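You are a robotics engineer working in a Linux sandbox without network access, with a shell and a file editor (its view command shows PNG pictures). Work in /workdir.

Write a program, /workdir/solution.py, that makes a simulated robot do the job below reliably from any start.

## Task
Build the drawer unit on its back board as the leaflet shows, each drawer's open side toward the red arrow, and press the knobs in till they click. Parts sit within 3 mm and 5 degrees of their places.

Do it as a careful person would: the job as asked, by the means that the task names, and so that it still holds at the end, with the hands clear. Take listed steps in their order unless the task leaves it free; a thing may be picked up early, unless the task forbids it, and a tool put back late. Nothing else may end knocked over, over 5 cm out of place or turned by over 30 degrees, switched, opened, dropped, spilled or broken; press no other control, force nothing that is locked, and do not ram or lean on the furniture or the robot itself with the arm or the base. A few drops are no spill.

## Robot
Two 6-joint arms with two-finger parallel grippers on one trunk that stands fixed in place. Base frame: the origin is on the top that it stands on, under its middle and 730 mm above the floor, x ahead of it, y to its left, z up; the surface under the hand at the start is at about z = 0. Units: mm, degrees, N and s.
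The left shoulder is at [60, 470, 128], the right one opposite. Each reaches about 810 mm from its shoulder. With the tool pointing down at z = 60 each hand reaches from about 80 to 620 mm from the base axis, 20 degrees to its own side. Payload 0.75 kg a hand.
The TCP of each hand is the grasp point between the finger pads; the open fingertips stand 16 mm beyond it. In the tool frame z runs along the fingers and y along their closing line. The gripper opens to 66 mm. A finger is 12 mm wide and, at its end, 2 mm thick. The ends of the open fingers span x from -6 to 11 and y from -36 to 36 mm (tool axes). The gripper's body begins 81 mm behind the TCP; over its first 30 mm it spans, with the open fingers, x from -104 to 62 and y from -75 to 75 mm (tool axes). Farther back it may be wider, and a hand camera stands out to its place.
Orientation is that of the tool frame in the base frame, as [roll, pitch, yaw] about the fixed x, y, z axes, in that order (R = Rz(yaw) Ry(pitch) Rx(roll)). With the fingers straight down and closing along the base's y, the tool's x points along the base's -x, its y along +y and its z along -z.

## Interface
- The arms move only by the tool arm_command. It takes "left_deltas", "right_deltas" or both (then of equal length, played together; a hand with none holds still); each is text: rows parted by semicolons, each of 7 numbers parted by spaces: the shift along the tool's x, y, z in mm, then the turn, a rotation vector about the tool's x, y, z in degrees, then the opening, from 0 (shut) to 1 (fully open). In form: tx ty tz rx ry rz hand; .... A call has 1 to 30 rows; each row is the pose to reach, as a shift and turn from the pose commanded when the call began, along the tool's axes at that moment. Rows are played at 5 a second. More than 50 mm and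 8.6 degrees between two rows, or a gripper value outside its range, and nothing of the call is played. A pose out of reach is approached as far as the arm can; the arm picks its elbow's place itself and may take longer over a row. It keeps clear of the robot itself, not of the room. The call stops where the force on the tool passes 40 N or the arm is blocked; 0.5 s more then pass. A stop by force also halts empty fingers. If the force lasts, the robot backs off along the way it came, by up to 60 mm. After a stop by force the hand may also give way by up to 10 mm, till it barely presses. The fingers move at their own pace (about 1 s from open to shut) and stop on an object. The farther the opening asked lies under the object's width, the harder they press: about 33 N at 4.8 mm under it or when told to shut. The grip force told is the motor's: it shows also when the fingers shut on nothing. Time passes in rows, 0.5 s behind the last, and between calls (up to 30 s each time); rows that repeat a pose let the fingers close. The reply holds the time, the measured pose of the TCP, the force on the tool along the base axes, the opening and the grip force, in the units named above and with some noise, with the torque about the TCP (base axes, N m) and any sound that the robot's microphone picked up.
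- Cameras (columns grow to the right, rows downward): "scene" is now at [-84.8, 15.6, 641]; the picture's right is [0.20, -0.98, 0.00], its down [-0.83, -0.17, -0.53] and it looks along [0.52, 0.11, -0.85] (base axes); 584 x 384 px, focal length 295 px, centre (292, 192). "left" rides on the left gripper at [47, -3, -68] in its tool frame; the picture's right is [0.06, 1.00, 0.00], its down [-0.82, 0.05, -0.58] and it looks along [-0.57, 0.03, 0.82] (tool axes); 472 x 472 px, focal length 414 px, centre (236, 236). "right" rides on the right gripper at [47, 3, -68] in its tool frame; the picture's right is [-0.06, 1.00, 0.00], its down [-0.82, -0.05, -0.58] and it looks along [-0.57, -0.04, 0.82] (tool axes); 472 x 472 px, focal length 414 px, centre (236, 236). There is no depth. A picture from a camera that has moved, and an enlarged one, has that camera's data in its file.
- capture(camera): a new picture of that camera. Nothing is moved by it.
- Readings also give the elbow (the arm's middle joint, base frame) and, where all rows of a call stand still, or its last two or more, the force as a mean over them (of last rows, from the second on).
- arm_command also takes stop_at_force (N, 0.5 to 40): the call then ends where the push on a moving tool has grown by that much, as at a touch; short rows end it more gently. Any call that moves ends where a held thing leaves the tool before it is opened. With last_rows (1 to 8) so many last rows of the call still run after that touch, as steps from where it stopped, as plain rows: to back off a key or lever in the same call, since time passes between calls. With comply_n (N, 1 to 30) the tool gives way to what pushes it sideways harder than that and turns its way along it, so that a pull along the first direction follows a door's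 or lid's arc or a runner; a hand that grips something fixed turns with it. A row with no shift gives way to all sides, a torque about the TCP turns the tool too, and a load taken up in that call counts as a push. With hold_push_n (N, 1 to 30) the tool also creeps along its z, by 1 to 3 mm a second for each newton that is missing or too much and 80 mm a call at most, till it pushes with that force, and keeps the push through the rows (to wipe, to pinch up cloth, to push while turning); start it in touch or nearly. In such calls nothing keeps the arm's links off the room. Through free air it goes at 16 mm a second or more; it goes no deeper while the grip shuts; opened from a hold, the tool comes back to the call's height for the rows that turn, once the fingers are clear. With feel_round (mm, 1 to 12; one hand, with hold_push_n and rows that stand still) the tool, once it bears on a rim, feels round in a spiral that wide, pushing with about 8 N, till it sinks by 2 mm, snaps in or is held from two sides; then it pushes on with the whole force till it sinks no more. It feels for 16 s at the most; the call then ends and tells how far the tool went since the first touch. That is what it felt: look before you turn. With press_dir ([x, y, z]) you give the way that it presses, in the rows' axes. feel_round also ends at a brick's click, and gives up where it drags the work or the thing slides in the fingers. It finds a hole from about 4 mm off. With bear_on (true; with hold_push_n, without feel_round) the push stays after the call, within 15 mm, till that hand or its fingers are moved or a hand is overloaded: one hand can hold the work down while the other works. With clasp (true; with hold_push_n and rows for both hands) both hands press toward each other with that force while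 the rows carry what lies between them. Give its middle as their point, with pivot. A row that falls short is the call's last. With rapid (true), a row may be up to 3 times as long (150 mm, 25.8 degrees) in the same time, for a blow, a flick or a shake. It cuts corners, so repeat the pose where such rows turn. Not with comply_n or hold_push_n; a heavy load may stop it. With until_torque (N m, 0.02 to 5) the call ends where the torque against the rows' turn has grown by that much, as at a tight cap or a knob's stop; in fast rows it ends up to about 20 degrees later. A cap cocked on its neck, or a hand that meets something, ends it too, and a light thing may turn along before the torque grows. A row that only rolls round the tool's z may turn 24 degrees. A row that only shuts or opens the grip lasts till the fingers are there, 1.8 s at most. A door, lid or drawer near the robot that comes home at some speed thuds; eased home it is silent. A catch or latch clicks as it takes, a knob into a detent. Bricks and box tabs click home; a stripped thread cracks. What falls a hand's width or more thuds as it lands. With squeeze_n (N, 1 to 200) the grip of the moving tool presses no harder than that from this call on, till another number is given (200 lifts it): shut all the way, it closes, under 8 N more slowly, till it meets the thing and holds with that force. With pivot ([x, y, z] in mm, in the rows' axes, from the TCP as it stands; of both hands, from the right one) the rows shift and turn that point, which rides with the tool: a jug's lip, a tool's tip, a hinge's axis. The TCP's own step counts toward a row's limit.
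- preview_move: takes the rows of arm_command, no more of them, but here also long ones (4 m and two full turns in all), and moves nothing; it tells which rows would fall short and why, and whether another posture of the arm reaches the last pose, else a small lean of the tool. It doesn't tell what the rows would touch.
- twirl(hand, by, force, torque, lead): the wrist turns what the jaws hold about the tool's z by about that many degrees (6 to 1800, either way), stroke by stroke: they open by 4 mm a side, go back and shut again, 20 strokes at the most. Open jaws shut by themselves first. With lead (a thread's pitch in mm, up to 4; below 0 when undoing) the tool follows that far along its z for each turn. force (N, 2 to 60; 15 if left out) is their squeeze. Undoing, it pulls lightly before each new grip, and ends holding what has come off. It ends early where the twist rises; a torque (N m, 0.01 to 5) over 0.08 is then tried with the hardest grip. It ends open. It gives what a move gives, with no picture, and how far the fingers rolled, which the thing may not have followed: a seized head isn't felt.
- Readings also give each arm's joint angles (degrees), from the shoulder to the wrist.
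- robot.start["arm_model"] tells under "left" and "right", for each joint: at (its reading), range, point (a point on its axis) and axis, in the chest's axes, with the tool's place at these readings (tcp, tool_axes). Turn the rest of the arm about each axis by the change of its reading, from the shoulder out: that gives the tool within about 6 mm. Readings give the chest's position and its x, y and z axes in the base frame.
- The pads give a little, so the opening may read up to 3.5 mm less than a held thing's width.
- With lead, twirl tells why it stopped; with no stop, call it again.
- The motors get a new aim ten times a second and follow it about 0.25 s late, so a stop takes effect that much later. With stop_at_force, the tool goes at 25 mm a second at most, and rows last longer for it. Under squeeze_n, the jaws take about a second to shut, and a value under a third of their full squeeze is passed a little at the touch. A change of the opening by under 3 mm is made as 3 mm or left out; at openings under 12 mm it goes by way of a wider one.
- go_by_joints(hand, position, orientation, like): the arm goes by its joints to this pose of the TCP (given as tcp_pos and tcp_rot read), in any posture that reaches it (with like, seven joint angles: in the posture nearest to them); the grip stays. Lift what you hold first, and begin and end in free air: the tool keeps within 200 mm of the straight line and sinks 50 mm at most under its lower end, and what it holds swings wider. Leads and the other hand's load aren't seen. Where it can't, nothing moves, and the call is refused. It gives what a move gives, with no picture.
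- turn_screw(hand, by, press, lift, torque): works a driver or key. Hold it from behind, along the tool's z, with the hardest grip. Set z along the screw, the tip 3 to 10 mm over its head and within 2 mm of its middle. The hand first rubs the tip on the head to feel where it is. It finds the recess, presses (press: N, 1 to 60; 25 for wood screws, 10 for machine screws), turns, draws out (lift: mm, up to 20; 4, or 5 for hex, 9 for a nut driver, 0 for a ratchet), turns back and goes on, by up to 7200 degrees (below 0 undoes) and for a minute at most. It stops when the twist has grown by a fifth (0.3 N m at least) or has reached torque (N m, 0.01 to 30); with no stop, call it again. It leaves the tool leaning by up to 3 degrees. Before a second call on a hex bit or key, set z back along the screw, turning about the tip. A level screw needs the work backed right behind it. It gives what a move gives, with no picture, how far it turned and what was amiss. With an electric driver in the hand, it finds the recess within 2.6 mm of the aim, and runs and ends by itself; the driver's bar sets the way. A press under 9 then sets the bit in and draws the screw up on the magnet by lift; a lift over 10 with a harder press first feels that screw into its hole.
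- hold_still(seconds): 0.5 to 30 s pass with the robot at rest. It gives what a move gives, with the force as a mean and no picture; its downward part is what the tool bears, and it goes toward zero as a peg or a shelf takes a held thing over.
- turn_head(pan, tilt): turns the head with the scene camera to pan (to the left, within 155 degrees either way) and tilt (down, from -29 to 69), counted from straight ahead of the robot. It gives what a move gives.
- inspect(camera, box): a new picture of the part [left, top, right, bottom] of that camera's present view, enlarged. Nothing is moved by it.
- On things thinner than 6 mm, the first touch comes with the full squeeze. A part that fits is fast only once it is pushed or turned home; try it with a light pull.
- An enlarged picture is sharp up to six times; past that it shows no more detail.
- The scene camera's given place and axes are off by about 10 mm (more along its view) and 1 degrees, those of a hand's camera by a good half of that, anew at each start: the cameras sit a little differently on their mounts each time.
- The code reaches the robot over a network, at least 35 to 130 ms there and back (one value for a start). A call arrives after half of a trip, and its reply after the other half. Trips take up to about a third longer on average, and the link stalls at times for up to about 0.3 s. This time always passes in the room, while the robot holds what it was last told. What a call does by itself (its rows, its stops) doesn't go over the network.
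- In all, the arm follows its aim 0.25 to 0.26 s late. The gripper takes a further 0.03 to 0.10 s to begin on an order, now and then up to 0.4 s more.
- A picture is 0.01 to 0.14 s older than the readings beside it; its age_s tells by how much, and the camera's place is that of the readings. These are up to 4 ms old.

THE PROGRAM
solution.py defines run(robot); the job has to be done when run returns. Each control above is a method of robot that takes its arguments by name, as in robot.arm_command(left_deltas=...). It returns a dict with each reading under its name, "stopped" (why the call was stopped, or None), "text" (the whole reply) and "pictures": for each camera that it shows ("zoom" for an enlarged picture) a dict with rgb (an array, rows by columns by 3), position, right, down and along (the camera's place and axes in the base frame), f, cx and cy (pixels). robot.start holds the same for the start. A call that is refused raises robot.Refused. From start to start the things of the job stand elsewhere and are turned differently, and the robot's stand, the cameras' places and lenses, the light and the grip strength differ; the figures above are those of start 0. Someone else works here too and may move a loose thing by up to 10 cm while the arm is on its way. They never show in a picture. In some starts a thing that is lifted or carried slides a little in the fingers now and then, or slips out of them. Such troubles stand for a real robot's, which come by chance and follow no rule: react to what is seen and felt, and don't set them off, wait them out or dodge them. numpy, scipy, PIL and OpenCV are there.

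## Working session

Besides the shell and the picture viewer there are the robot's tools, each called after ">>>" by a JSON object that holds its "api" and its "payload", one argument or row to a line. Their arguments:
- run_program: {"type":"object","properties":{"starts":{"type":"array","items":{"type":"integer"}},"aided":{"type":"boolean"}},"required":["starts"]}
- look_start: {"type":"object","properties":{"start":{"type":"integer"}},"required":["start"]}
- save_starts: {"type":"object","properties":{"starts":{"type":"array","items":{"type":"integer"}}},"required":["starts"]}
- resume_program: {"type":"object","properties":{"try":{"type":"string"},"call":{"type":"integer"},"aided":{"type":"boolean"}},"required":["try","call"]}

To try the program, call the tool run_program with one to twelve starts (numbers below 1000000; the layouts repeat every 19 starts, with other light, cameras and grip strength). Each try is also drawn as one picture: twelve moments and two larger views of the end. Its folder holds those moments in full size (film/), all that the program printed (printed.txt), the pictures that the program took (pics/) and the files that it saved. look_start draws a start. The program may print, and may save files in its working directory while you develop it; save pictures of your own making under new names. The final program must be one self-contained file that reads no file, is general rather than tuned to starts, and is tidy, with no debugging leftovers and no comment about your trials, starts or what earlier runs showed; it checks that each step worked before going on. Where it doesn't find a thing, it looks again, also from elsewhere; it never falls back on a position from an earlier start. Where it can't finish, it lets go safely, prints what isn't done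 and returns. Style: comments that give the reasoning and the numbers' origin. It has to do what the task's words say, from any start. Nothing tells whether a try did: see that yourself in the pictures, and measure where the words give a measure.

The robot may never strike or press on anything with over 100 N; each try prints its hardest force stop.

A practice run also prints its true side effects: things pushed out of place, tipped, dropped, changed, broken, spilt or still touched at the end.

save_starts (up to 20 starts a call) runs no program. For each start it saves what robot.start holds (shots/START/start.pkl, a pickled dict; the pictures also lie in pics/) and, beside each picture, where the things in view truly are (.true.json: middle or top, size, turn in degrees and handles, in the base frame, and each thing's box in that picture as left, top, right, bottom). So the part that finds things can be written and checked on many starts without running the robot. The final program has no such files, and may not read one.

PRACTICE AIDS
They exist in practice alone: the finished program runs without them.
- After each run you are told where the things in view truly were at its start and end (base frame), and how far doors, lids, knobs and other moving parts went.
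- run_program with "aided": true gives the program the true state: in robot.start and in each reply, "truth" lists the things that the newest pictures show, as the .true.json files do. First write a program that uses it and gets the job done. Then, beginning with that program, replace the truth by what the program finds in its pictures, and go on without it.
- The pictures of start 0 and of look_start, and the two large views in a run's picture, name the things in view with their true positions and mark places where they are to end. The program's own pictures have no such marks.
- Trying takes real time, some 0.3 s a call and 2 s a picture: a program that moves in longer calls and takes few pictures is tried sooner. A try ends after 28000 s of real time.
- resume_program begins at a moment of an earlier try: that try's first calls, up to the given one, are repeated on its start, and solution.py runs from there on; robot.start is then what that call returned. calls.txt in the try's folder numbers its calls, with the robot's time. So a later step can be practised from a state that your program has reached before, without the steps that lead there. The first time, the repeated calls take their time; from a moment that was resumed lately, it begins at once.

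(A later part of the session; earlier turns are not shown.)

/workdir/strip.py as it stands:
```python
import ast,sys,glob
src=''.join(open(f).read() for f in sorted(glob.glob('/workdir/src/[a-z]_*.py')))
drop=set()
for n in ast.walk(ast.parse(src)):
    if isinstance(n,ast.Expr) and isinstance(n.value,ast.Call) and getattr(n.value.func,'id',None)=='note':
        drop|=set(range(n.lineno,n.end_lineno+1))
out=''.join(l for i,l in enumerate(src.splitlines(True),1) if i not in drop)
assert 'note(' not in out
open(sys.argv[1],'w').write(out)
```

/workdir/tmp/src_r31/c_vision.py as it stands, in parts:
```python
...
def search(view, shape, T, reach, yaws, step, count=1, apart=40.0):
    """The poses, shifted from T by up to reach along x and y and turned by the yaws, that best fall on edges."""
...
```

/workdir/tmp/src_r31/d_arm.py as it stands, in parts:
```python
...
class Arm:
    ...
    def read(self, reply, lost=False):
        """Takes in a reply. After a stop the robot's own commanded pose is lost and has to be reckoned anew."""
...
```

```bash
cd /workdir && cat src/e_rig.py
```

```text
# ---------------------------------------------------------------- the robot as a whole
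class Trouble(Exception):
    """A step did not work."""


def clearance(points, things, enough=30.0):
    """The least distance from the points to the things' boxes; below 0 where they are inside."""
    points = np.ascontiguousarray(points.T)
    for thing in things:
        middles, halves = thing.shape.extents()
        local = thing.T[:3, :3].T @ (points - thing.T[:3, 3:])
        local = local[:, (abs(local - middles[0]) < halves[0] + enough).all(0)]
        if local.size:
            outside = abs(local - middles[1:]) - halves[1:]
            enough = min(enough, (np.sqrt((np.maximum(outside, 0) ** 2).sum(1)) + np.minimum(outside.max(1), 0)).min())
    return enough


@lru_cache(maxsize=None)
def slides(step):
    """Ways in which a thing can move between the pads: along the tool's x and z, and round its y."""
    return np.array([shift(x * step, 0, z * step) @ turn(y=angle)
                     for x in range(-8, 9) for z in range(-6, 13) for angle in range(-27, 28, 3)])


def squared(T, grip):
    """The pose of a thing in the tool's frame, once the pads have centred and squared it; its place along them stays."""
    return from_step(to_step(T @ grip.T) * [1, 0, 1, 0, 1, 0]) @ inv(grip.T)


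# near, last: the shares of edges found, of the first thing by the hand's camera and of the last thing in all.
Explanation = namedtuple("Explanation", "merit found near last poses")


class Rig:
    """Both arms and the cameras, and the things on the table that they have to keep clear of."""

    def __init__(self, robot):
        self.robot = robot
        self.left, self.right = self.arms = [Arm(side, robot.start) for side in ("left", "right")]
        self.scene = View(robot.start["pictures"]["scene"])
        self.things = [Thing("pole", POLE, np.eye(4))]
        self.calibration = np.zeros(27)
        self.clicked = False
        self.taken = None           # the way by which the thing in a hand was taken

    @property
    def mishaps(self):
        return Trouble, self.robot.Refused, ValueError          # the last from a fit that has no edges to go on

    def other(self, arm):
        return self.right if arm is self.left else self.left

    def besides(self, *things):
        return [each for each in self.things if each not in things]

    # ---- moving
    def send(self, arm, aims, **options):
        """Plays joint commands, and listens for a knob's click meanwhile."""
        aims = arm.spaced(aims)
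        for part in np.array_split(aims, (len(aims) + 29) // 30):
            try:
                reply = self.robot.arm_command(**{arm.side + "_deltas": arm.rows(part)}, **options)
            except self.robot.Refused as refusal:
                reply = dict(self.robot.hold_still(seconds=0.5), stopped=str(refusal))
            cut = reply["stopped"] or ("out of reach" in reply["text"] and "a row was out of reach")
            for each in self.arms:
                each.read(reply, lost=each is arm and bool(cut))
            self.clicked |= any(word in str(reply.get("heard")) for word in ("click", "snap"))
            if cut:
                raise Trouble("the %s arm stopped: %s" % (arm.side, cut))

    def move(self, arm, *goals, pace=1.0, settle=True):
        """Moves the tool along straight lines."""
        path = arm.path(goals, pace=pace)
        if path is None:
            raise Trouble("the %s hand can't reach a pose" % arm.side)
        self.send(arm, arm.aims(path, settle))

    def press(self, arm, steps):
        path = arm.pressing_path(steps)
        if path is None:
            raise Trouble("the %s hand can't reach a pose" % arm.side)
        self.send(arm, arm.aims(path, settle=False))

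    def room(self, arm, q, opening, held=None, more=()):
        """How far the arm at some readings, with what it holds, stays from the table and the things."""
        hand, forearm, _ = arm.body(q, opening)
        points = [apply(hand.T, hand.shape.cloud()), apply(forearm.T, LINK.cloud(18))]
        if held:
            points.append(apply(hand.T @ held.T, held.shape.cloud()))
        points = np.concatenate(points)
        return min(clearance(points, [*self.things, *more]), points[:, 2].min() + 5)        # touching the mat does no harm

    def travel(self, arm, goal, settle=True):
        """Swings the arm to a pose in free air, as high over the things between as it has to."""
        def room(q):
            return self.room(arm, q, max(arm.opening, arm.aim_opening * (not arm.held)), arm.held, other_hand)

        arm.trim, other_hand = arm.base, self.other(arm).blinds[:1]
        q = arm.reach(goal)
        if q is not None:
            ends = room(arm.q) - 2, room(q) - 2
            for margin, hump in ((m, h) for m in (25, 10) for h in (0, 3, 6, 10, 15, 22, 30)):
                path = arm.swing(q, hump)
                path = [arm.q] + [each for a, b in zip([arm.q] + path, path) for each in ((a + b) / 2, b)]
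                # The margin asked for grows by 3 mm a half row from what there is at either end.
                if all(room(each) > min(margin, ends[0] + 3 * k - 6, ends[1] + 3 * (len(path) - k) - 9)
                       for k, each in enumerate(path)):
                    self.send(arm, arm.aims(path[2::2], settle))
                    return
        raise Trouble("the %s arm has no free way" % arm.side)

    def park(self, arm):
        """Takes the arm out of the other's way and out of the scene camera's sight of the work."""
        spot = shift(*arm.shoulder + [240, 0, 132])
        if np.linalg.norm(arm.tool[:3, 3] - spot[:3, 3]) > 50:
            self.travel(arm, spot @ DOWN)

    def grip(self, arm, opening, rows=6, **options):
        arm.aim_opening = opening
        self.send(arm, [arm.aim_for(arm.q)] * rows, **options)

    # ---- looking
    def hand_view(self, arm):
        view = View(self.robot.capture(camera=arm.side)["pictures"][arm.side])
        if not arm.looked:          # the pictures of the start were taken on the move
            arm.mount = arm.given_mount = inv(arm.reading) @ view.given
            arm.looked = True
        # The picture tells the camera's pose by the readings at that moment, more finely than a move's reply.
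        slopes, miss = arm.toward(arm.q, view.given @ inv(arm.given_mount))
        arm.q = arm.q + np.linalg.solve(slopes.T @ slopes + 1e-4 * np.eye(6), slopes.T @ miss)
        view.T = arm.tool @ arm.mount
        return view

    def scene_view(self, points, margin=3):
        """An enlarged scene picture that holds the points."""
        pixels = self.scene.project(points)
        low = np.clip(pixels.min(0) - margin, 0, self.scene.size - 20)
        high = np.clip(pixels.max(0) + margin, low + 20, self.scene.size)
        reply = self.robot.inspect(camera="scene", box=[int(v) for v in (*low, *high)])
        # Enlarged more than to about 0.6 mm a pixel, faint edges are too soft to be found.
        return View(shrunk(reply["pictures"]["zoom"], 1100), self.scene.T)

    def measure(self, arm, loose=(), scene=True, trials=(), pressed=False):
        """Fits things near the hand, the held thing and the hand's own error to fresh pictures; gives if all were found.

        loose: pairs of a thing and how far it may be off, as a step in its frame; the others stand on the first.
        trials: other poses to try for the last of them. A held thing is tried as if it had slid between the pads.
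        pressed: the held thing has just been pushed down, so it won't have sunk between them.
        """
        views, things, trim = [self.hand_view(arm)], [thing for thing, _ in loose], arm.trim
        if arm.held:
            arm.held.T = squared(arm.held.T, self.taken.grip)
        if scene:
            views.append(self.scene_view(np.concatenate([t.corners for t in things + ([arm.load] if arm.held else [])]), margin=8))
        others = [t for t in self.besides(*things) if t.name != "leaflet"
                  and np.linalg.norm(t.T[:2, 3] - (things or [arm.load])[0].T[:2, 3]) < 250]
        blinds = others + arm.blinds + ([arm.load] if arm.held else [])
        for wall in (t for t in things if t.name == "wall" and pressed):
            wall.lean = find_lean(views[1], wall, blinds + [t for t in things if t is not wall])
        first = best = self.explain(arm, views, loose, others, trials, pressed)
        # Far from where it was calibrated, the hand may be off by more than a fit bridges.
        for offset in likeliest_shifts(views[0], things, blinds) if first.near < (0.6 if scene else 0.7) else ():
            arm.trim = shift(*offset) @ trim
            views[0].T = arm.tool @ arm.mount
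            result = self.explain(arm, views, loose, others, trials, pressed)
            result = result._replace(merit=result.merit - 3 * np.log1p(offset @ offset / 9))
            note('  shifted', offset, float(first.near), round(first.merit), float(result.near), round(result.merit))
            if result.merit > best.merit and result.near > first.near + 0.1:
                best = result
        arm.trim = trim
        if not best.found:
            return False
        camera, _, *poses = best.poses
        arm.trim = camera @ inv(arm.tool @ arm.mount) @ trim
        for thing, T in zip(things, poses):
            thing.T = T
        if arm.held:        # a knob's spin about its own axis doesn't show
            spin = heading(inv(arm.load.T) @ poses[-1]) * (arm.held.shape is KNOB)
            arm.held.T = inv(arm.tool) @ poses[-1] @ turn(z=-spin)
            note('  held', to_step(arm.held.T @ self.taken.grip.T))
        return True

    @staticmethod
    def explain(arm, views, loose, others, trials, pressed):
        """The best fit for `measure`, from where the hand is thought to be."""
        things, slacks = [thing for thing, _ in loose], [slack for _, slack in loose]
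        pad, blinds = arm.tool @ shift(*PAD - [0, 0, 6]), others + arm.blinds
        if arm.held:
            size = np.ptp(arm.held.shape.corners(), axis=0).max()
            things.append(arm.load)
            slacks.append((2, 0.5, 2, 0.7, max(1.5, 130 / size), 0.7))      # between the pads a thing slides and swivels
            trials = pad @ slides(min(2.5, size / 26)) @ inv(pad) @ arm.load.T
        # The calibration leaves 1 to 2 mm and a quarter degree.
        spread = np.r_[1.2, 1.2, 1.5, 0.5, 0.5, 0.5, np.ravel(slacks)]

        def attempt(last, reaches):
            starts = [Thing(t.name, t.shape, T) for t, T in zip(things, [t.T for t in things[:-1]] + [last])]

            @lru_cache(maxsize=1)
            def poses(*x):
                steps = np.zeros(len(spread))
                steps[spread > 0] = x
                error, *steps = [from_step(step) for step in steps.reshape(-1, 6)]
                found = [t.T @ step for t, step in zip(starts, steps)]
                found[1:len(loose)] = [found[0] @ inv(starts[0].T) @ T for T in found[1:len(loose)]]
                if arm.held:
                    found[-1] = pad @ error @ steps[-1] @ inv(pad) @ last
                return [pad @ error @ inv(pad) @ views[0].T, views[-1].T] + found

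            fit = Fit([(view, t.shape, lambda x, i=i, k=k: (poses(*x)[i], poses(*x)[2 + k]),
                        blinds + [o for o in starts if o is not t])
                       for k, t in enumerate(starts) for i, view in enumerate(views)], spread[spread > 0], reaches)
            hits, expected = (counts.reshape(len(things), -1) for counts in (fit.hits, fit.expected))
            shares = hits.sum(1) / np.maximum(expected.sum(1), 20)
            near = hits[0, 0] / expected[0, 0] if loose and expected[0, 0] > 60 else 1.0
            # A fit that is far from what was expected has to be clearly better.
            moved = np.linalg.norm(apply(last, things[-1].shape.corners()) - things[-1].corners, axis=1).mean()
            surprise = ((fit.x / fit.spread) ** 2).sum() + (moved / 1.5) ** 2
            sunk = things[-1].corners[:, 2].mean() - apply(poses(*fit.x)[-1], things[-1].shape.corners())[:, 2].mean()
            merit = fit.merit - 3 * np.log1p(surprise / 4) - 3 * pressed * max(0.0, sunk - 1.5)
            note('  measure', [t.name for t in things], fit.hits, fit.expected, fit.x, round(merit))
            found = all(share > 0.55 or thing.name == "wall" for thing, share in zip(things, shares))
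            return Explanation(merit, found, near, shares[-1], poses(*fit.x))

        results = [attempt(things[-1].T, reaches) for reaches in ((5, 4, 2.5, 1.5), (14, 11, 8, 6, 4, 2.5, 1.5))]
        if len(trials) and (not loose or max(result.last for result in results) < 0.85):
            results += [attempt(T, (8, 6, 4, 2.5, 1.5)) for T in likeliest(views, things[-1], trials, blinds + things[:-1])]
        return max(results, key=lambda result: result.merit)

    # ---- calibrating
    def looking_at(self, arm, point, turned, height):
        """The upright tool pose at a height from which the hand's camera sees a point just above the fingers."""
        x, y, _ = point - arm.shoulder
        tool = turn(z=np.degrees(np.arctan2(y, x)) + turned) @ DOWN
        camera = tool @ arm.given_mount
        sight = camera[:3, :3] @ unit([0, -0.12, 1])
        return shift(*(point + sight * (height + camera[2, 3] - point[2]) / sight[2] - camera[:3, 3])) @ tool

    def fit_fingers(self, arm, view):
        """Where the camera sits on the hand, from the fingers in its picture."""
        fingers = finger_shape(arm.opening)
        points, along = visible_edges(view, arm.given_mount, fingers, np.eye(4))
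        trials = np.array([shift(x, y) for x in range(-18, 19) for y in range(-18, 19)])
        found = []
        for ahead in range(-30, 31, 2):
            relatives = shift(z=ahead) @ trials @ inv(arm.given_mount)
            scores = edge_scores(view, relatives, points[::3], along[::3], 2.0)
            found.append((scores.max(), inv(relatives[scores.argmax()])))
        fits = [(Fit([(view, fingers, lambda x: (mount @ from_step(x), np.eye(4)), ())], [5, 5, 5, 0.8, 0.8, 0.8]), mount)
                for _, mount in sorted(found, key=lambda f: -f[0])[:5]]
        fit, mount = max(fits, key=lambda f: f[0].share)
        note('  fingers', fit.share, to_step(inv(arm.given_mount) @ mount @ from_step(fit.x)))
        if fit.share > 0.8:
            arm.finger_fits.append((mount @ from_step(fit.x), fit.covariance))

    def sight(self, arm):
        """Takes a hand picture of the things and calibrates with it; gives whether they were found."""
        view = self.hand_view(arm)
        if len(arm.finger_fits) < 2:
            self.fit_fingers(arm, view)
            self.calibrate()
            view.T = arm.tool @ arm.mount
        things = [t for t in self.things if t.name not in ("pole", "leaflet", "rack", "next door")
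                  and view.shows(view.project(apply(t.T, t.shape.samples[::9, :3]))).mean() > 0.1]
        # Uncalibrated, the camera may point 6 degrees off and stand 30 mm off, which makes 130 pixels.
        for start in aim_view(view, things, arm.blinds, 130 if len(arm.sightings) < 2 else 60) if things else ():
            camera = lru_cache(maxsize=1)(lambda *x: start @ from_step(x))
            links = [(view, t.shape, lambda x, t=t: (camera(*x), t.T), [o for o in things if o is not t] + arm.blinds)
                     for t in things]
            fit = Fit(links, [15, 15, 15, 4, 4, 4], (20, 16, 13, 10, 7, 4, 2.5, 1.5))
            note('  sight', arm.side, fit.share, fit.hits.sum(), to_step(inv(camera(*fit.x)) @ view.T))
            if fit.share > 0.65 and fit.hits.sum() > 200:
                arm.sightings.append((arm.q, camera(*fit.x), fit.covariance))
                self.calibrate()
                return True
        return False

    def calibrate(self):
        """The robot's place, the joints' offsets and the cameras' mounts that explain all sightings best."""
        slack = np.diag([0.5, 0.5, 0.5, 0.1, 0.1, 0.1]) ** 2        # what play in the joints leaves unexplained
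        # By the interface: 10 mm and a degree for the scene camera, 2 to 6 degrees at a hand, half the first for a mount.
        spread = np.r_[12, 12, 1, [2, 0.8, 1, 2, 1.5, 3, 6, 6, 10, 0.6, 0.6, 0.6] * 2]

        def whitened(seen, reckoned, covariance):
            return np.linalg.solve(np.linalg.cholesky(covariance), to_step(inv(seen) @ reckoned))

        def misses(x):
            self.calibration, parts = x, [x / spread]
            for arm, own in zip(self.arms, x[3:].reshape(2, 12)):
                arm.base = arm.trim = flat(*x[:3])
                arm.offsets, arm.mount = own[:6], arm.given_mount @ from_step(own[6:])
                parts += [whitened(mount, arm.mount, covariance + slack / 9) for mount, covariance in arm.finger_fits]
                parts += [whitened(camera, arm.tool_at(q) @ arm.mount, covariance + slack) for q, camera, covariance in arm.sightings]
            return np.concatenate(parts)

        x = least_squares(misses, self.calibration, max_nfev=6).x
        misses(least_squares(misses, x, loss="cauchy", f_scale=3, max_nfev=8).x)
        note('  calibration', self.calibration[:3], self.left.offsets, self.right.offsets, abs(misses(self.calibration)[27:]).max(initial=0))
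        self.things[0].T = self.left.base
```

```bash
cd /workdir && cat src/f_find.py
```

```text
# ---------------------------------------------------------------- finding things in a picture
def best_of(view, shape, poses, others=()):
    """The share and pose of the best fit among some poses."""
    return max([settle(view, shape, T, others) for T in poses], key=lambda fit: fit[0], default=(0.0, None))


def inside(point, thing, margin=0.0):
    """Whether a point lies over a thing's footprint."""
    corners, local = thing.shape.corners(), apply(inv(thing.T), point)
    return ((local > corners.min(0) - margin) & (local < corners.max(0) + margin))[:2].all()


def find_drawers(view, others, wanted, closer):
    """Drawers that stand on their backs; closer(points) gives a better view. The hole tells a front's way round."""
    def free(T):
        return not any(inside(T[:3, 3], thing, 20 * (thing.name != "drawer")) for thing in others + drawers) \
            and not hidden(apply(T, [[0, 0, FRONT_TOP]]), view.T[:3, 3], others)[0]

    def either_way(view, poses):
        return best_of(view, DRAWER_FRONT, [T @ turn(z=yaw) for T in poses for yaw in (0, 180)])

    drawers = []
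    poses = search(view, DRAWER_FRONT, shift(280, -20), (320, 380), np.arange(0, 360, 12), 4, count=60, apart=30)
    for share, T in sorted((either_way(view, [T]) for T in list(filter(free, poses))[:20]), key=lambda fit: -fit[0])[:wanted + 4]:
        if len(drawers) < wanted and share > 0.5 and free(T):
            near = closer(apply(T, DRAWER.corners()))
            share, T = either_way(near, [T] + search(near, DRAWER_FRONT, T, (16, 16), np.arange(0, 360, 5), 2, count=2, apart=5))
            note('  front', share, T[:2, 3])
            if share > 0.72 and free(T) and settle(near, DRAWER, T, others + drawers, (2, 1.5))[0] > 0.65:
                drawers.append(Thing("drawer", DRAWER, T))
                drawers[-1].view = near
    for drawer in drawers:
        drawer.colour = shade(drawer.view, drawer, others + [each for each in drawers if each is not drawer])
        del drawer.view
    return drawers


def shade(view, drawer, others):
    """A front's colour, if clear, by its rim beside the pale wall under it. Glare can whiten the face, but not the rim."""
    ratios, eye = [], view.T[:3, 3]
    # Of the open side only the walls' edges show, so it serves only where no other side does.
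    for yaw, depth, along in ((90, 28.5, 19), (-90, 28.5, 19), (180, 23.5, 23), (0, 23.5, 26)):
        side = drawer.T @ turn(z=yaw)
        if unit(eye - apply(side, [0, 0, 82])) @ side[:3, 1] > 0.12 and (yaw or not ratios):
            rim, wall = (apply(side, [[x, y, z] for x in np.linspace(-along, along, 7 if yaw else 2)])
                         for y, z in ((depth + 2.1, 81), (depth + 0.1, 45)))
            free = ~hidden(wall, eye, others)
            ratios += list((view.colours(view.project(rim)).sum(1) / view.colours(view.project(wall)).sum(1))[free])
    ratio = np.median(ratios) if ratios else np.nan
    note('  shade', float(ratio))
    return "dark" if ratio < 0.62 else "pale" if ratio > 0.74 else None


def not_mat(view):
    red, green, blue = np.moveaxis(cv2.GaussianBlur(view.rgb, (0, 0), 1.5), -1, 0)
    return ((red > green - 3) & (red > blue - 3) & (red > 40)).astype(np.uint8)


def unexplained(view, things, blinds):
    """The pixels near wood that don't lie on the edge of a known thing; the leaflet's drawings count for little."""
    heed = cv2.dilate(not_mat(view), np.ones((9, 9))).astype(np.float32)
    for thing in things:
        if thing.name == "leaflet":
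            pixels = view.project([point for point in apply(thing.T, LEAFLET.cloud(30)) if apply(inv(view.T), point)[2] > 20])
            heed *= 1 - 0.7 * cv2.fillConvexPoly(np.zeros_like(heed), cv2.convexHull(pixels.astype(np.int32)), 1)
        points, _ = visible_edges(view, view.T, thing.shape, thing.T, [each for each in things + blinds if each is not thing], 1)
        for point in apply(thing.T, points):
            radius = 1.5 + 0.8 * view.f / np.linalg.norm(point - view.T[:3, 3])
            cv2.circle(heed, view.project(point).astype(int), round(radius), 0, -1)
    return heed


# A board comes to rest on the table, in the rack's slots, on its rails or on the unit.
UNIT_TOP = BACK_THICK + WALL_TOP
BOARD_FALLS = [(turn(x=angle), level) for level, angles in ((0, (-75, -60, -45, -30, 30, 45, 60, 75, 90)), (8, [0]),
                                                           (RAIL_TOP, range(-75, 91, 15)), (UNIT_TOP, [90])) for angle in angles]
DRAWER_FALLS = [(turn(*axis * angle), level) for level, angles in ((0, range(-75, 91, 15)), (UNIT_TOP, [90]))
                for angle in angles for axis in np.eye(3)[:2]]


def leaning(shape, neighbour, side, angle, foot, along, give):
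    """The pose of a board that leans on one in the rack, which gives way by some mm; foot: the height that it stands at."""
    (_, half, top), (_, thick, height), cos = shape.corners().max(0), neighbour.shape.corners().max(0), np.cos(np.radians(angle))
    foot -= neighbour.T[2, 3]
    below = min(top, (height - foot) / cos)
    return neighbour.T @ shift(along, side * (thick - give), foot + below * cos) @ turn(x=side * angle) @ shift(0, side * half, -below)


def fit_in_views(views, shape, place, spread, others):
    """The merit and the pose of a fit of place(x) to views, given as pairs of a view and what of the arms is in it."""
    @lru_cache(maxsize=1)
    def poses(*x):      # a hand's camera may be off by a millimetre or two
        errors = np.reshape((0, 0, 0) + x[len(spread):], (-1, 3))
        return [shift(*error) @ view.T for (view, _), error in zip(views, errors)], place(np.array(x[:len(spread)]))

    fit = Fit([(view, shape, lambda x, k=k: (poses(*x)[0][k], poses(*x)[1]), others + blinds)
               for k, (view, blinds) in enumerate(views)], spread + [1] * 3 * (len(views) - 1), (12, 9, 6, 4, 2.5, 1.5))
    return fit.merit * (fit.hits.sum() > 0.65 * max(100, fit.expected.sum())), poses(*fit.x)[1]


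def find_leaning(views, shape, point, others):
    """The best fit for a board that has fallen near a point and leans on one in the rack."""
    fits = [(0, None)]
    for board in (each for each in others if (each.name, each.shape) in RACK_ORDER):
        along, across, _ = apply(inv(board.T), point)
        side = np.sign(across)
        # Its foot is in a slot's mouth or on the rails; its neighbour stands, or leans by the play in its own slot.
        for *start, spin in product((12, 20, 28), (20, RAIL_TOP), (along - 8, along + 8), (0.5, 4.8), (0, 180)) if abs(across) < 60 else ():
            rest = [each for each in others if each is not board] + [Thing("", board.shape, board.T @ turn(x=0.7 * side * start[3]))]
            fits.append(fit_in_views(views, shape, lambda x: leaning(shape, board, side, *start + x[:4]) @ turn(z=spin + x[4]),
                                     [4, 1, 12, 1, 1], rest))
    return max(fits, key=lambda fit: fit[0])


def find_fallen(views, shape, rests, point, others):
    """The best fit for a thing that has come to rest within 17 cm of a point.

    rests: pairs of a tilt and the height of what it rests on. A plain block of the thing's size is tried with these,
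    all over the table; then the thing is fitted freely.
    """
    middle, half = (each[0, :, 0] for each in shape.extents())
    block = Shape().block(*half[:2], -half[2], half[2])

    def room(T, shape):
        points = apply(T, shape.cloud())
        return min(clearance(points, others), points[:, 2].min())

    spots = point * [1, 1, 0] + np.mgrid[-170:171:5, -170:171:5, :1].reshape(3, -1).T
    for view, blinds in views:
        view.heed = unexplained(view, others, blinds)
    poses = [flat(*point[:2], yaw, level - apply(tilt, block.corners())[:, 2].min()) @ tilt
             for tilt, level in rests for yaw in np.arange(0, 180, 7.5)]
    scores, starts = sum(scan(view, block, poses, spots - point * [1, 1, 0], 5, True) for view, _ in views), []
    for k, spot in zip(*np.unravel_index(np.argsort(-scores, axis=None)[:3000], scores.shape)):
        T = slid(poses[k], *(spots[spot] - point)[:2], 0)
        if len(starts) < 10 and room(T, block) > -7 and all(abs(apply(T, block.corners()) - apply(each, block.corners())).max() > 14 for each in starts):
            starts.append(T)
    # These lie up to 10 mm and 10 degrees off, which is more than a fit is sure to bridge among so many edges.
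    steps, closer = np.random.default_rng(0).normal(size=(2500, 6)), starts
    for size in (6, 4, 2.5):
        moves = np.array([from_step(size * step) for step in steps])
        closer = [likeliest([view for view, _ in views], Thing("", block, T), T @ moves, others, 1)[0] for T in closer]
    fits = [fit_in_views(views, shape, lambda x: T @ flip @ from_step(x) @ shift(*-middle), [10] * 6, others)
            for T in starts + closer for flip in (np.eye(4), turn(x=180), turn(y=180), turn(z=180))]
    fits = [(merit, T) for merit, T in fits if room(T, shape) > -4 and clearance(apply(T, [middle]), others) > 0]
    fits.append((0, None) if shape is DRAWER else find_leaning(views, shape, point, others))
    note('  fallen', round(fits[-1][0]), [round(fit[0]) for fit in sorted(fits, key=lambda fit: -fit[0]) if fit[0]][:12])
    return max(fits, key=lambda fit: fit[0])


def find_lean(view, wall, others):
    """By how much a side board leans outward; 0 if it is hidden."""
    fit = max((Fit([(view, SIDE_BOARD, lambda x: (view.T, wall.seat @ turn(x=x[0])), others)], [5], (4, 2.5, 1.5), [start])
               for start in (0, 3, 6, 9, -4)), key=lambda fit: fit.merit)
    note('  lean', fit.x, fit.hits, fit.expected)
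    return fit.x[0] * (fit.share > 0.7 and fit.hits[0] > 30)


def brass(rgb):
    """Brass is a far deeper yellow than any of the woods."""
    red, green, blue = np.moveaxis(rgb + 1.0, -1, 0)
    return (blue < 0.42 * red) & (green > 0.55 * red) & (green < 1.05 * red) & (red > 35)


def level_under(spot, things):
    """The height of the highest top over a spot of the table."""
    tops = [0.0]
    for thing in things:
        x, y, _ = apply(inv(thing.T), spot)
        tops += [thing.T[2, 3] + high[2] for low, high in thing.shape.boxes if low[0] < x < high[0] and low[1] < y < high[1]]
    return max(tops)


# How a knob may rest: the turn of its axis from upright, the height of its neck, and by how much it has to fit better
# than the usual two. It lies on its head's side or tipped onto its peg; a fallen one may have its peg up, on something
# or in the air.
KNOB_RESTS = [(90, 9, 0), (73, 8.7, 0.03), (115, 12, 0.1), (140, 13, 0.1), (180, 11, 0.1)]


def knob_silhouette(view, T):
    """The pixels that a knob covers, with its neck at T: those of its peg, its neck and its head."""
    mask, points = np.zeros(view.size[::-1], np.uint8), KNOB_ABOUT_NECK.samples[:, :3]
    pixels, radii = view.project(apply(T, points)).astype(np.int32), np.hypot(*points.T[:2])
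    for part in (radii < 4.5, (radii > 4.5) & (radii < 6.5), radii > 6.5):
        cv2.fillConvexPoly(mask, cv2.convexHull(pixels[part]), 1)
    return mask


def covering(view, patch, middle, T):
    """How well a knob covers a patch of the picture once it has been slid to its middle, and that pose."""
    moments = cv2.moments(knob_silhouette(view, T), True)
    centre = np.array([moments["m10"], moments["m01"]]) / max(moments["m00"], 1) + 0.5
    T = shift(*view.on_level(middle, T[2, 3]) - view.on_level(centre, T[2, 3])) @ T
    covered = knob_silhouette(view, T) > 0
    return np.count_nonzero(covered & patch) / np.count_nonzero(covered | patch), T


def find_knobs(view, others, blinds):
    """The shares and poses of knobs that stand in their strip's holes, or rest on the table, the strip or the unit.

    The fits start from the poses that best cover a patch of brass, since among edges a highlight may mislead;
    and from those that best fall on edges, since a patch may be part of a knob or two of them.
    """
    found, pixel = [], np.linalg.norm(view.on_level(view.size / 2, 0) - view.T[:3, 3]) / view.f
    mask = cv2.morphologyEx(brass(cv2.GaussianBlur(view.rgb, (0, 0), 1.0)).astype(np.uint8), cv2.MORPH_CLOSE, np.ones((9, 9)))
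    view.heed = cv2.dilate(mask, np.ones((1 + 2 * round(2.5 / pixel),) * 2))
    for (middle, area, patch), level in product(blobs(mask, 50 / pixel ** 2), (0, 17, BACK_THICK + FRONT_TOP)):
        for tilt, height, doubt in KNOB_RESTS + [(0, 8, 0)] * (level == 17):
            spot, yaws = view.on_level(middle, level + height + 5 * (tilt == 0)), range(0, 360, 12 if tilt % 180 else 360)
            if abs(level_under(spot, others) - level) > (2 if tilt else 18):
                continue
            rest = shift(*spot[:2], level + height) @ turn(y=-tilt)
            covers = sorted((covering(view, patch, middle, slid(rest, 0, 0, yaw)) for yaw in yaws), key=lambda cover: -cover[0])
            starts = search(view, KNOB_ABOUT_NECK, rest, [np.sqrt(area) * pixel * 0.6 + 4] * 2, yaws, 1.5, count=3, apart=4)
            for start, reaches in product(starts + [T for _, T in covers[:3]], ((4, 2.5, 1.5), (9, 6, 4, 2.5, 1.5))):
                def place(x):
                    return view.T, slid(start, *x[:3]) @ turn(y=x[3])

                fit = Fit([(view, KNOB_ABOUT_NECK, place, others + blinds)], [8, 8, 10, 2 if tilt else 0.1], reaches)
                T = place(fit.x)[1] @ shift(z=-15)
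                if fit.hits[0] > 20 and (clearance(apply(T, KNOB.cloud()), others) > -4 if tilt else level_under(T[:3, 3], others) == 17):
                    found.append((fit.share - doubt - 0.1 * (level > 0 and tilt > 0), T))
    return best_knobs(found)


def best_knobs(found):
    """Of the shares and poses for one knob, the best."""
    knobs = []
    for share, T in sorted(found, key=lambda fit: -fit[0]):
        if share > 0.55 and not any(same_knob(T, each) for _, each in knobs):
            knobs.append((share, T))
    return knobs


def same_knob(first, second):
    """Whether two poses have their heads, which are 18 mm thick, in one place."""
    return np.linalg.norm(apply(first, [0, 0, 20]) - apply(second, [0, 0, 20])) < 16
```

```bash
cd /workdir && cat src/h_survey.py; cat devrec.py exp.py
```

```text
# ---------------------------------------------------------------- knowing what is where
def region(x, y, z):
    return np.array([[i, j, k] for i in x for j in y for k in z], float)


class Bench(Rig):
    """Finds the things on the table, and finds them again when they have been moved."""

    def __init__(self, robot):
        super().__init__(robot)
        self.unit, self.walls, self.done, self.todo = None, [], [], list(STEPS)
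        self.lost = []                      # the parts that have got away, where they were last seen
        self.left_at = None                 # the arm and the place where the present step's part may have been let go

    def holder(self):
        return next((arm for arm in self.arms if arm.held), None)

    def named(self, *names):
        return [thing for thing in self.things if thing.name in names]

    def nearest_arm(self, point):
        return min((arm for arm in self.arms if not arm.held), key=lambda arm: np.linalg.norm(point - arm.shoulder))

    def left_over(self, kind, colour=None):
        """How many parts of a kind are still to be taken up."""
        return sum(step.kind is kind and colour in (None, step.colour) for step in self.todo[bool(self.holder() or self.left_at):])

    def missing(self, kind):
        return max(0, self.left_over(kind) - len(self.named(kind.name)))

    def prepare(self):
        for arm in self.arms[::-1]:
            self.park(arm)
        for pan, tilt in ((0, 58), (0, 53), (-10, 61), (10, 56)):
            self.robot.turn_head(pan=pan, tilt=tilt)
            self.scene, self.things = View(self.robot.capture(camera="scene")["pictures"]["scene"]), self.things[:1]
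            if self.find_back_board() and self.find_fixtures():
                break
        for name in ("unit", "rack", "strip"):
            if not self.named(name):
                raise Trouble("the %s isn't to be seen" % name.replace("unit", "back board"))
        self.find_drawers()
        strip = self.named("strip")[0].T[:3, 3]
        drawers = np.mean([each.T[:3, 3] for each in self.named("drawer")] + [strip] * 3, axis=0)
        middle = apply(self.unit.T, [0, 12, 0])
        self.learn(self.right, [drawers + [0, 0, 30], strip + [0, -60, 0], middle])
        self.learn(self.left, [middle, self.named("cross board")[0].T[:3, 3] + [40, 0, 50]])
        self.find_drawers()

    def find_back_board(self):
        """Finds the back board, and by its known size the scene camera's true height and lean."""
        for T in search(self.scene, BACK_BOARD, flat(290, 50, 0, BACK_THICK), (240, 380), np.arange(0, 360, 6), 7, count=3):
            view = self.scene_view(apply(T, BACK_BOARD.corners()), margin=12)
            T = settle(view, BACK_BOARD, T, reaches=(16, 12, 8, 5))[1]
            # The camera's given place is least sure along its view, so it is tried nearer and farther, too.
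            sight = unit(apply(inv(view.T), T[:3, 3]))
            fit = max((Fit([(view, BACK_BOARD, lambda x: (view.T @ from_step(x), T), ())], [10, 10, 20, 1.5, 1.5, 1.5],
                           (10, 7, 4, 2.5, 4, 2.5, 1.5), [*ahead * sight, 0, 0, 0]) for ahead in (0, -20, 20, -40, 40)),
                      key=lambda fit: fit.share)
            note('back board', fit.share, T[:2, 3], heading(T), fit.x)
            if fit.share > 0.7:
                self.scene.T = view.T @ from_step(fit.x)
                self.unit = Thing("unit", BACK_BOARD, T)
                self.things.append(self.unit)
                return True
        return False

    def find_fixtures(self):
        """Finds what stands in a row with the kit; gives whether none of it is missing."""
        shares = []
        for name, shape, T, reach in (("rack", RACK, shift(330, 330), (150, 270)),
                                      ("leaflet", LEAFLET, shift(520, 50) @ LEAFLET_LEAN, (90, 280)),
                                      ("leaflet", LEAFLET, shift(500, -650) @ LEAFLET_LEAN, (90, 200)),
                                      ("tray", TRAY, shift(330, -420), (120, 220)),
                                      ("strip", STRIP, shift(330, -250), (120, 220))):
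            poses = search(self.scene, shape, T, reach, np.arange(-9, 9.1, 1.5), 4, count=3, apart=15)
            share, T = best_of(self.scene, shape, poses)
            if share > 0.5 and name != "leaflet":
                share, T = settle(self.scene_view(apply(T, shape.corners()), margin=6), shape, T)
            note(name, share, T[:2, 3], heading(T))
            shares.append(share)
            if share > 0.5 and name == "rack":
                self.things += [Thing(name, RAILS, T)] + [Thing(*board, T @ place) for board, place in zip(RACK_ORDER, RACK_PLACES)]
            elif share > 0.5:
                self.things += [Thing(name, shape, T)] + [Thing("next door", NEXT_DOOR, T)] * (name == "tray")
        return min(shares) > 0.5

    def look_from(self, arm, point, turned, height):
        """Brings a hand's camera over a point; gives whether there is room and reach for that."""
        tool = self.looking_at(arm, point, turned, height)
        q = arm.reach(tool)
        if q is None or arm.stretch(tool) > FULL_STRETCH - 10 or self.room(arm, q, FULL_OPENING) < 25:
            return False
        self.park(self.other(arm))
        arm.aim_opening = FULL_OPENING
        self.travel(arm, tool)
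        return True

    def learn(self, arm, points):
        """Calibrates an arm: it looks at the first point from three sides, and once at each further one."""
        for point, wanted in zip(points, range(3, 9)):
            for turned in (0, 60, -60, 30, -30, 90, -90):
                if len(arm.sightings) < wanted and self.look_from(arm, point, turned, 200):
                    self.sight(arm)
        if len(arm.sightings) < 2:
            raise Trouble("the %s hand's camera doesn't find the things" % arm.side)

    def still_there(self, thing):
        """Looks for a thing where it was; gives whether it was found."""
        view, others = self.scene_view(thing.corners, margin=8), self.besides(thing) + self.left.blinds + self.right.blinds
        share, T = max((settle(view, thing.shape, thing.T, others, reaches) for reaches in ((4, 2.5, 1.5), (10, 7, 4, 2.5, 1.5))),
                       key=lambda fit: fit[0])
        note('again', thing.name, share, to_step(inv(thing.T) @ T))
        if share > 0.7:
            thing.T = T
        return share > 0.7

    def find_unit(self):
        """Looks for the unit where it was, and up to 12 cm round there."""
        unit = self.unit
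        if not self.still_there(unit):
            view = self.scene_view(unit.corners, margin=60)
            share, T = best_of(view, unit.shape, search(view, unit.shape, unit.T, (120, 120), np.arange(-60, 61, 4), 4, 3, 12))
            if share < 0.4:
                raise Trouble("the unit isn't to be seen")
            view = self.scene_view(apply(T, unit.shape.corners()), margin=8)
            unit.T = settle(view, unit.shape, T, self.besides(unit), (8, 5, 3, 1.5))[1]

    def find_part(self, part):
        """Looks round where a board or a drawer was, from the head and from above; gives whether it was found."""
        for arm in self.arms:
            self.park(arm)
        point = part.corners.mean(0) * [1, 1, 0] + [0, 0, 30]
        views = [(self.scene_view(point + region((-170, 170), (-170, 170), (-30, 60))), self.left.blinds + self.right.blinds)]
        arm = self.nearest_arm(point)
        for turns in ((0, 30, -30), (80, 110, 50), (-80, -110, -50)):
            if any(self.look_from(arm, point, turned, height) for height in (230, 180) for turned in turns):
                views.append((self.hand_view(arm), arm.blinds))
            merit, T = find_fallen(views, part.shape, DRAWER_FALLS if part.shape is DRAWER else BOARD_FALLS, point, self.things)
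            if merit > 15:      # a chance fit to other things' edges reaches about 10
                break
        if merit < 4:
            return False
        part.T, part.fallen = T, part.shape is not DRAWER or lean(T) > 4 or abs(T[2, 3]) > 5
        if not part.fallen:
            part.T = flat(*T[:2, 3], heading(T))
            part.colour = shade(views[0][0], part, self.things + views[0][1]) or part.colour
        note('found', part.name, part.T[:3, 3], lean(T), part.colour)
        self.things.append(part)
        return True

    def find_drawers(self):
        """While some are missing: the whole table, then its quarters, enlarged more, and then through the hands' cameras."""
        quarters = [(x, y) for x in ((-20, 310), (230, 570)) for y in ((-330, 30), (-50, 300))]
        for x, y in [((-20, 570), (-250, 250))] + quarters:
            if self.missing(DRAWERS):
                for arm in self.arms:
                    self.park(arm)
                view = self.scene_view(region(x, y, (0, 90)))
                self.things += find_drawers(view, list(self.things), self.missing(DRAWERS), self.scene_view)
        for point in region((150, 300, 450), (-170, 0, 170), [FRONT_TOP]):
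            arm = self.nearest_arm(point)
            if self.missing(DRAWERS) and arm.sightings and any(self.look_from(arm, point, 0, height) for height in (260, 200)):
                view = self.hand_view(arm)
                self.things += find_drawers(view, self.things + arm.blinds, self.missing(DRAWERS), lambda points: view)
        # Where one colour is complete, those whose colour isn't clear have the other.
        for colour, rest in (("dark", "pale"), ("pale", "dark")):
            if sum(each.colour == colour for each in self.named("drawer")) == self.left_over(DRAWERS, colour):
                for each in self.named("drawer"):
                    each.colour = each.colour or rest
        note('drawers', [(d.T[:2, 3].round(), round(heading(d.T)), d.colour) for d in self.named("drawer")])

    def find_knobs(self):
        """The scene camera shows where there is brass; a hand's camera, from near by, how each knob lies."""
        self.things = self.besides(*self.named("knob"))
        for arm in self.arms:
            self.park(arm)
        strip, points = self.named("strip")[0].T, []
        for corners in (apply(strip, region((-150, 190), (-120, 30), (0, 30))), region((40, 560), (-350, 400), (0, 30))):
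            view = self.scene_view(corners)
            least = 60 * (view.f / 750) ** 2        # a quarter of a knob's head
            points += [view.on_level(middle, 15) for middle, _, _ in blobs(brass(cv2.GaussianBlur(view.rgb, (0, 0), 0.7)), least)]
        # The tray's screws are brass too, and the rack's rails and the leaflets' drawings may look so.
        points = [(point, 90) for point in points if not any(inside(point, each, 3) for each in self.named("tray", "unit"))
                  and not hidden([point], self.scene.T[:3, 3], self.named("rack", "leaflet", "next door"))[0]]
        # Then where the scene camera can't see them: behind the strip, and round where one has fallen.
        points += [(point, 90) for point in apply(strip, [[x, -35, 15] for x in (-110, 0, 110)])]
        points += [(part.T[:3, 3] * [1, 1, 0] + [x, y, 15], 200) for part in self.lost if part.shape is KNOB
                   for x, y in ((0, 0), (110, 0), (-110, 0), (0, 110), (0, -110))]
        note('brass', [np.round(point[:2]).tolist() for point, _ in points])
        found, looked, wanted = [], [], self.left_over(KNOBS)
        turns = np.roll((0, 90, -90), len(self.lost))       # after a loss, from another side than before
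        for point, height in points:
            sure = [apply(T, [0, 0, 15]) for share, T in found if share > 0.68]
            if len(sure) < wanted and all(np.linalg.norm(point - each) > 20 for each in sure + looked):
                looked.append(point)
                arm = self.nearest_arm(point)
                if any(self.look_from(arm, point, turned, height + more) for more in (0, 80) for turned in turns):
                    found = best_knobs(found + find_knobs(self.hand_view(arm), self.things, arm.blinds))
        for share, T in found[:wanted]:
            note('  knob', T[:3, 3], T[:3, 2], share)
            self.things.append(Thing("knob", KNOB, T))

    def lose(self, thing):
        self.things = self.besides(thing)
        self.lost.append(thing)

    def find_lost(self):
        self.lost = [part for part in self.lost
                     if part.shape is KNOB or self.missing(KINDS[part.name]) and not self.find_part(part)]
        for arm in self.arms:
            self.park(arm)

    def survey(self):
        """Looks at all that may have been moved. Knobs are looked for when they are needed."""
        for arm in self.arms:
            self.park(arm)
        self.find_unit()
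        self.things = self.besides(*self.named("knob"))
        parts = [thing for thing in self.things if thing.name in KINDS]
        self.find_lost()        # first, since what has fallen may hide the others
        # A board in the rack may be hidden by one that has fallen, but can't have gone far.
        moved = [part for part in parts if not self.still_there(part) and (part.fallen or part.shape is DRAWER)]
        for part in moved:
            self.lose(part)
        if moved:
            self.find_lost()
        self.find_drawers()


# ---- development only
import pickle, time, os, traceback
np.set_printoptions(suppress=True, linewidth=170, precision=2)
class Rec:
    def __init__(s, robot):
        s.r = robot; s.start = robot.start; s.Refused = robot.Refused; s.log = []; s.n = 0; s.t = robot.start.get('t', 0); s.truth = robot.start.get('truth')
    def __getattr__(s, name):
        f = getattr(s.__dict__['r'], name)
        def g(**k):
            s.n += 1
            r = f(**k); s.t = r.get('t', s.t)
            if r.get('truth'): s.truth = r['truth']
            s.log.append((s.n, name, k, {a: b for a, b in r.items() if a != 'pictures'}))
            return r
        return g
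    def save(s): pickle.dump(s.log, open('calls.pkl', 'wb')); pickle.dump(dict(s.start), open('start.pkl', 'wb'))
def truth_things(robot):
    t = robot.truth
    if isinstance(t, dict): t = t.get('things', t.get('scene'))
    return t
import sys, types
def _register():
    if __name__ not in sys.modules or not hasattr(sys.modules[__name__], 'Rig'):
        m = types.ModuleType(__name__); m.__dict__.update(globals()); sys.modules[__name__] = m
def checkpoint(robot, name, state):
    _register(); names = {id(v): k for k, v in globals().items() if isinstance(v, (Shape, Kind))}
    class P(pickle.Pickler):
        def persistent_id(s, o):
            if isinstance(o, Rec): return 'robot'
            return names.get(id(o))
        def reducer_override(s, o):
            if isinstance(o, View):
                d = dict(o.__dict__); d['maps'] = {}; d['rgb'] = d['rgb'].astype(np.uint8)
                return (_mkview, (d,))
            return NotImplemented
    with open('ck_%03d_%s.pkl' % (robot.n + getattr(robot, 'n0', 0) if False else robot.n, name), 'wb') as f: P(f).dump(state)
    note('checkpoint', name, 'after call', robot.n, 't', robot.t)
def _mkview(d):
    v = View.__new__(View); v.__dict__.update(d); v.rgb = v.rgb.astype(np.float32); return v
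def restore(robot, path):
    class U(pickle.Unpickler):
        def persistent_load(s, k): return robot if k == 'robot' else globals()[k]
        def find_class(s, m, n): return robot.Refused if n == 'Refused' else globals()[n] if n in globals() and not m.startswith(('numpy', 'builtins', 'scipy')) else super().find_class(m, n)
    robot.n = int(os.path.basename(path).split('_')[1])
    job = U(open(path, 'rb')).load(); job.__dict__.pop('mishaps', 0)
    for a in job.arms: a.__dict__.setdefault('span', 0.0)
    return job
def upgrade(job):
    """Brings a checkpoint of run 023 up to date."""
    if not hasattr(job, 'walls'):
        job.walls = [Wall(job.unit, p) for k, p in job.done[:2]]; job.things += job.walls
        job.unit.shape = Shape().add(BACK_BOARD)
        for k, p in job.done[2:]: job.unit.shape.add(k.shape, p)
    return job
def run(robot):
    robot = Rec(robot); t0 = time.time()
    try: go(robot)
    except Exception as e: note(traceback.format_exc()); print(repr(e))
    robot.save(); print('real %.0f sim %.0f calls %d' % (time.time() - t0, robot.t, robot.n))
def note(*a):
    with open('notes.txt', 'a') as f: print(*[('%.2f' % x if isinstance(x, float) else x) for x in a], file=f)
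def go(robot):
    job=Job(robot); job.prepare(); checkpoint(robot,'ready',job); rest(robot,job)
def rest(robot,job):
    try:
        while job.todo:
            job.persist(job.next_step); checkpoint(robot,'s%d'%(len(job.done)-1),job)
        job.persist(job.finish)
        print('ALL DONE')
    except job.mishaps as e:
        print('FAILED',e); job.give_up()
```

```bash
cd /workdir && cat > lint.py <<'EOF'
import ast,sys,re,collections
src=open(sys.argv[1]).read(); tree=ast.parse(src)
loads=collections.Counter(); attrs=collections.Counter()
for n in ast.walk(tree):
    if isinstance(n,ast.Name) and isinstance(n.ctx,ast.Load): loads[n.id]+=1
    if isinstance(n,ast.Attribute) and isinstance(n.ctx,ast.Load): attrs[n.attr]+=1
    if isinstance(n,ast.AugAssign) and isinstance(n.target,ast.Attribute): pass
# module level
for n in tree.body:
    if isinstance(n,(ast.Import,ast.ImportFrom)):
        for a in n.names:
            if not loads[(a.asname or a.name)]: print('unused import',a.name)
    if isinstance(n,(ast.FunctionDef,ast.ClassDef)) and not loads[n.name]: print('unused def',n.name)
    if isinstance(n,ast.Assign):
        for t in ast.walk(n):
            if isinstance(t,ast.Name) and isinstance(t.ctx,ast.Store) and not loads[t.id] and t.id!='_': print('unused const',t.id)
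    if isinstance(n,ast.ClassDef):
        for m in n.body:
            if isinstance(m,ast.FunctionDef) and not attrs[m.name] and not m.name.startswith('__'): print('unused method',n.name,m.name)
for n in ast.walk(tree):
    if isinstance(n,ast.Attribute) and isinstance(n.ctx,ast.Store) and not attrs[n.attr]: print('attr never read',n.attr,n.lineno)
    if isinstance(n,ast.FunctionDef):
        L={x.id for x in ast.walk(n) if isinstance(x,ast.Name) and isinstance(x.ctx,ast.Load)}
        S={x.id for x in ast.walk(n) if isinstance(x,ast.Name) and isinstance(x.ctx,ast.Store)}|{a.arg for a in n.args.args}
        S|={x.name for x in ast.walk(n) if isinstance(x,ast.ExceptHandler) and x.name}
        for v in S-L-{'_','self'}: print('unused local',n.name,v,n.lineno)
        # defaults never overridden
import builtins
defined={x.id for x in ast.walk(tree) if isinstance(x,ast.Name) and isinstance(x.ctx,ast.Store)}|{x.name for x in ast.walk(tree) if isinstance(x,(ast.FunctionDef,ast.ClassDef))}|{x.arg for x in ast.walk(tree) if isinstance(x,ast.arg)}|{a.asname or a.name for x in ast.walk(tree) if isinstance(x,(ast.Import,ast.ImportFrom)) for a in x.names}|{x.name for x in ast.walk(tree) if isinstance(x,ast.ExceptHandler)}
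for k in loads:
    if k not in defined and not hasattr(builtins,k): print('UNDEFINED',k)
lines=src.splitlines()
print('lines',len(lines),'over 130:',[(i+1,len(l)) for i,l in enumerate(lines) if len(l)>130])
for i,l in enumerate(lines):
    if re.search(r'\b(trial|start \d|run \d|earlier|debug|TODO|aided|truth)\b',l) and '#' in l: print(i+1,l)
EOF
python3 strip.py tmp/final.py && python3 lint.py tmp/final.py
```

```text
unused def run
unused local seat attempt 2411
unused local finish troubles 2534
lines 2565 over 130: [(246, 139), (729, 138), (1010, 131), (1144, 134), (1235, 135), (1257, 140), (1258, 133), (1285, 153), (1368, 138), (1423, 133), (1431, 137), (1439, 155), (1521, 136), (1562, 132), (1579, 136), (1620, 131), (1675, 132), (1890, 132), (1922, 137), (1927, 143), (1962, 137), (1969, 135), (2039, 133), (2041, 134), (2312, 133), (2364, 135), (2380, 132), (2467, 134), (2563, 143)]
```

```bash
cd /workdir && cat ed.py; grep -n '.\{131,\}' src/*.py | grep -v "note(" | cut -c1-220
```

```text
def sub(f,a,b,n=1):
    s=open('/workdir/src/'+f).read(); assert s.count(a)>=1,(f,a); open('/workdir/src/'+f,'w').write(s.replace(a,b) if n==0 else s.replace(a,b,n))
def between(f,a,b,new):
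    """Replaces from a up to (not including) b."""
    s=open('/workdir/src/'+f).read(); i=s.index(a); j=s.index(b,i) if b else len(s); open('/workdir/src/'+f,'w').write(s[:i]+new+s[j:])
src/b_shapes.py:176:SLOT_WALLS = [place[0, 3] + s * (board.corners()[:, 1].max() + 0.4) for (_, board), place in zip(RACK_ORDER, RACK_PLACES) for s in (-1, 1)]
src/d_arm.py:132:        middles = [p[1] + 0.7 * (p[2] - p[1]), (p[2] + p[3]) / 2, (p[3] + p[4]) / 2, p[4], apply(T, [-10, 0, -115]), apply(T, [0, 0, 30])]
src/e_rig.py:158:            views.append(self.scene_view(np.concatenate([t.corners for t in things + ([arm.load] if arm.held else [])]), margin=8))
src/e_rig.py:297:                parts += [whitened(camera, arm.tool_at(q) @ arm.mount, covariance + slack) for q, camera, covariance in arm.sightings]
src/f_find.py:88:    return neighbour.T @ shift(along, side * (thick - give), foot + below * cos) @ turn(x=side * angle) @ shift(0, side * half, -below)
src/f_find.py:110:        for *start, spin in product((12, 20, 28), (20, RAIL_TOP), (along - 8, along + 8), (0.5, 4.8), (0, 180)) if abs(across) < 60 else ():
src/f_find.py:111:            rest = [each for each in others if each is not board] + [Thing("", board.shape, board.T @ turn(x=0.7 * side * start[3]))]
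src/f_find.py:138:        if len(starts) < 10 and room(T, block) > -7 and all(abs(apply(T, block.corners()) - apply(each, block.corners())).max() > 14 for each in starts):
src/f_find.py:223:                if fit.hits[0] > 20 and (clearance(apply(T, KNOB.cloud()), others) > -4 if tilt else level_under(T[:3, 3], others) == 17):
src/g_kinds.py:39:            in product(sides, (1, -1), ((24, 7, 0), (13, 7, 12), (13, 3, 22)), (0, 12, -12, 24, -24, 35, -35, 44, -44)) if x or s > 0
src/g_kinds.py:47:                for yaw, width, depth, gap, cost in ((0, 51, 18, 7.5, 0), (0, 51, 13, 7.5, 6), (0, 51, 13, 4, 12), (90, 61, 13, 2.5, 20))
src/g_kinds.py:55:DRAWER_RESTS = [np.eye(4)] + [shift(z=depth) @ turn(x=90) @ turn(z=yaw) @ shift(z=-44) for yaw, depth in ((0, 24.5), (180, 24.5), (90, 29.5), (-90, 29.5))]
src/g_kinds.py:137:    return [[(0, -aside * half, SLOT_DEPTH + up - rim, roll, 0, 0, push, 0, rows) for aside, up, roll, push, rows in phase] for phase in
src/g_kinds.py:178:SIDES = Kind("side board", SIDE_BOARD, (71, 6), GROOVE_DEPTH, GROOVE_ENTRY, board_grips(12, 83, 32, (0, 14, -14, 28, -28, 42, -42)))
src/g_kinds.py:195:              for yaw, inner, outer, aside in ((0, 63.25, 105, 60), (180, 63.25, 80, 60), (90, 105.25, 115, 30), (-90, 105.25, 115, 30))
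src/h_survey.py:28:        return sum(step.kind is kind and colour in (None, step.colour) for step in self.todo[bool(self.holder() or self.left_at):])
src/h_survey.py:85:                self.things += [Thing(name, RAILS, T)] + [Thing(*board, T @ place) for board, place in zip(RACK_ORDER, RACK_PLACES)]
src/i_plan.py:75:                    tools = [poses[0] @ grip.T, self.lifted(arm, kind.shape, poses[0], grip.T), shift(z=kind.rim) @ target @ grip.T]
src/i_plan.py:107:        moves = sorted((self.strain(slid(T, x, y, yaw)) + 0.15 * np.hypot(x, y) + 0.3 * abs(yaw) + 30 * (np.hypot(x, y) > 45), x, y, yaw)
src/i_plan.py:112:            if all(clearance(apply(slid(T, *np.multiply(move, part)), cloud), others) > min(room, 20 * part) for part in (1, 0.75, 0.5, 0.25)):
src/i_plan.py:147:            return cheapest([best] + [(self.pick_effort(arm, kind, slot, grip), slot) for slot in self.slots(kind) if lean(grip.T) > 85])
src/i_plan.py:154:                if effort < best[0] and (not cost or any(self.best_grip(each, kind, spot, lambda k: 0, 70).arm for each in self.arms)):
src/i_plan.py:224:            firsts = [self.best_grip(arm, kind, thing.T, lambda k: 0)._replace(thing=thing) for thing in things for arm in self.arms]
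src/i_plan.py:226:                for count, spot in enumerate(self.spots(kind, kind.rests[0], first.thing) if detour + first.cost < best.cost else ()):
src/j_job.py:263:            self.approach(arm, lambda: kind.step(self.unit.T @ place, corner, *kind.entry[0][0])[0], corner, lambda: self.check(arm))
src/j_job.py:316:                self.play(arm, kind, place, corner, rows + [kind.level(end, (0, 0, -0.5 - 2 * (end == 0)), count) for count in (4, 2)])
src/j_job.py:333:                tool = flat(*point[:2], np.degrees(np.arctan2(y, x)) + turned, point[2]) @ turn(y=-tilt) @ DOWN @ shift(*-FRONT_TIP)
src/j_job.py:422:                cost = self.effort(arm, [far, shift(z=40) @ far], arm.opening * bool(holder)) + 0.4 * (180 - lean(far)) + 0.1 * abs(x)
src/z_run.py:13:        print("Not finished, since %s. Not put in: %s." % (trouble, ", ".join("%d x %s" % (n, name) for name, n in left.items()) or "nothing"))
```

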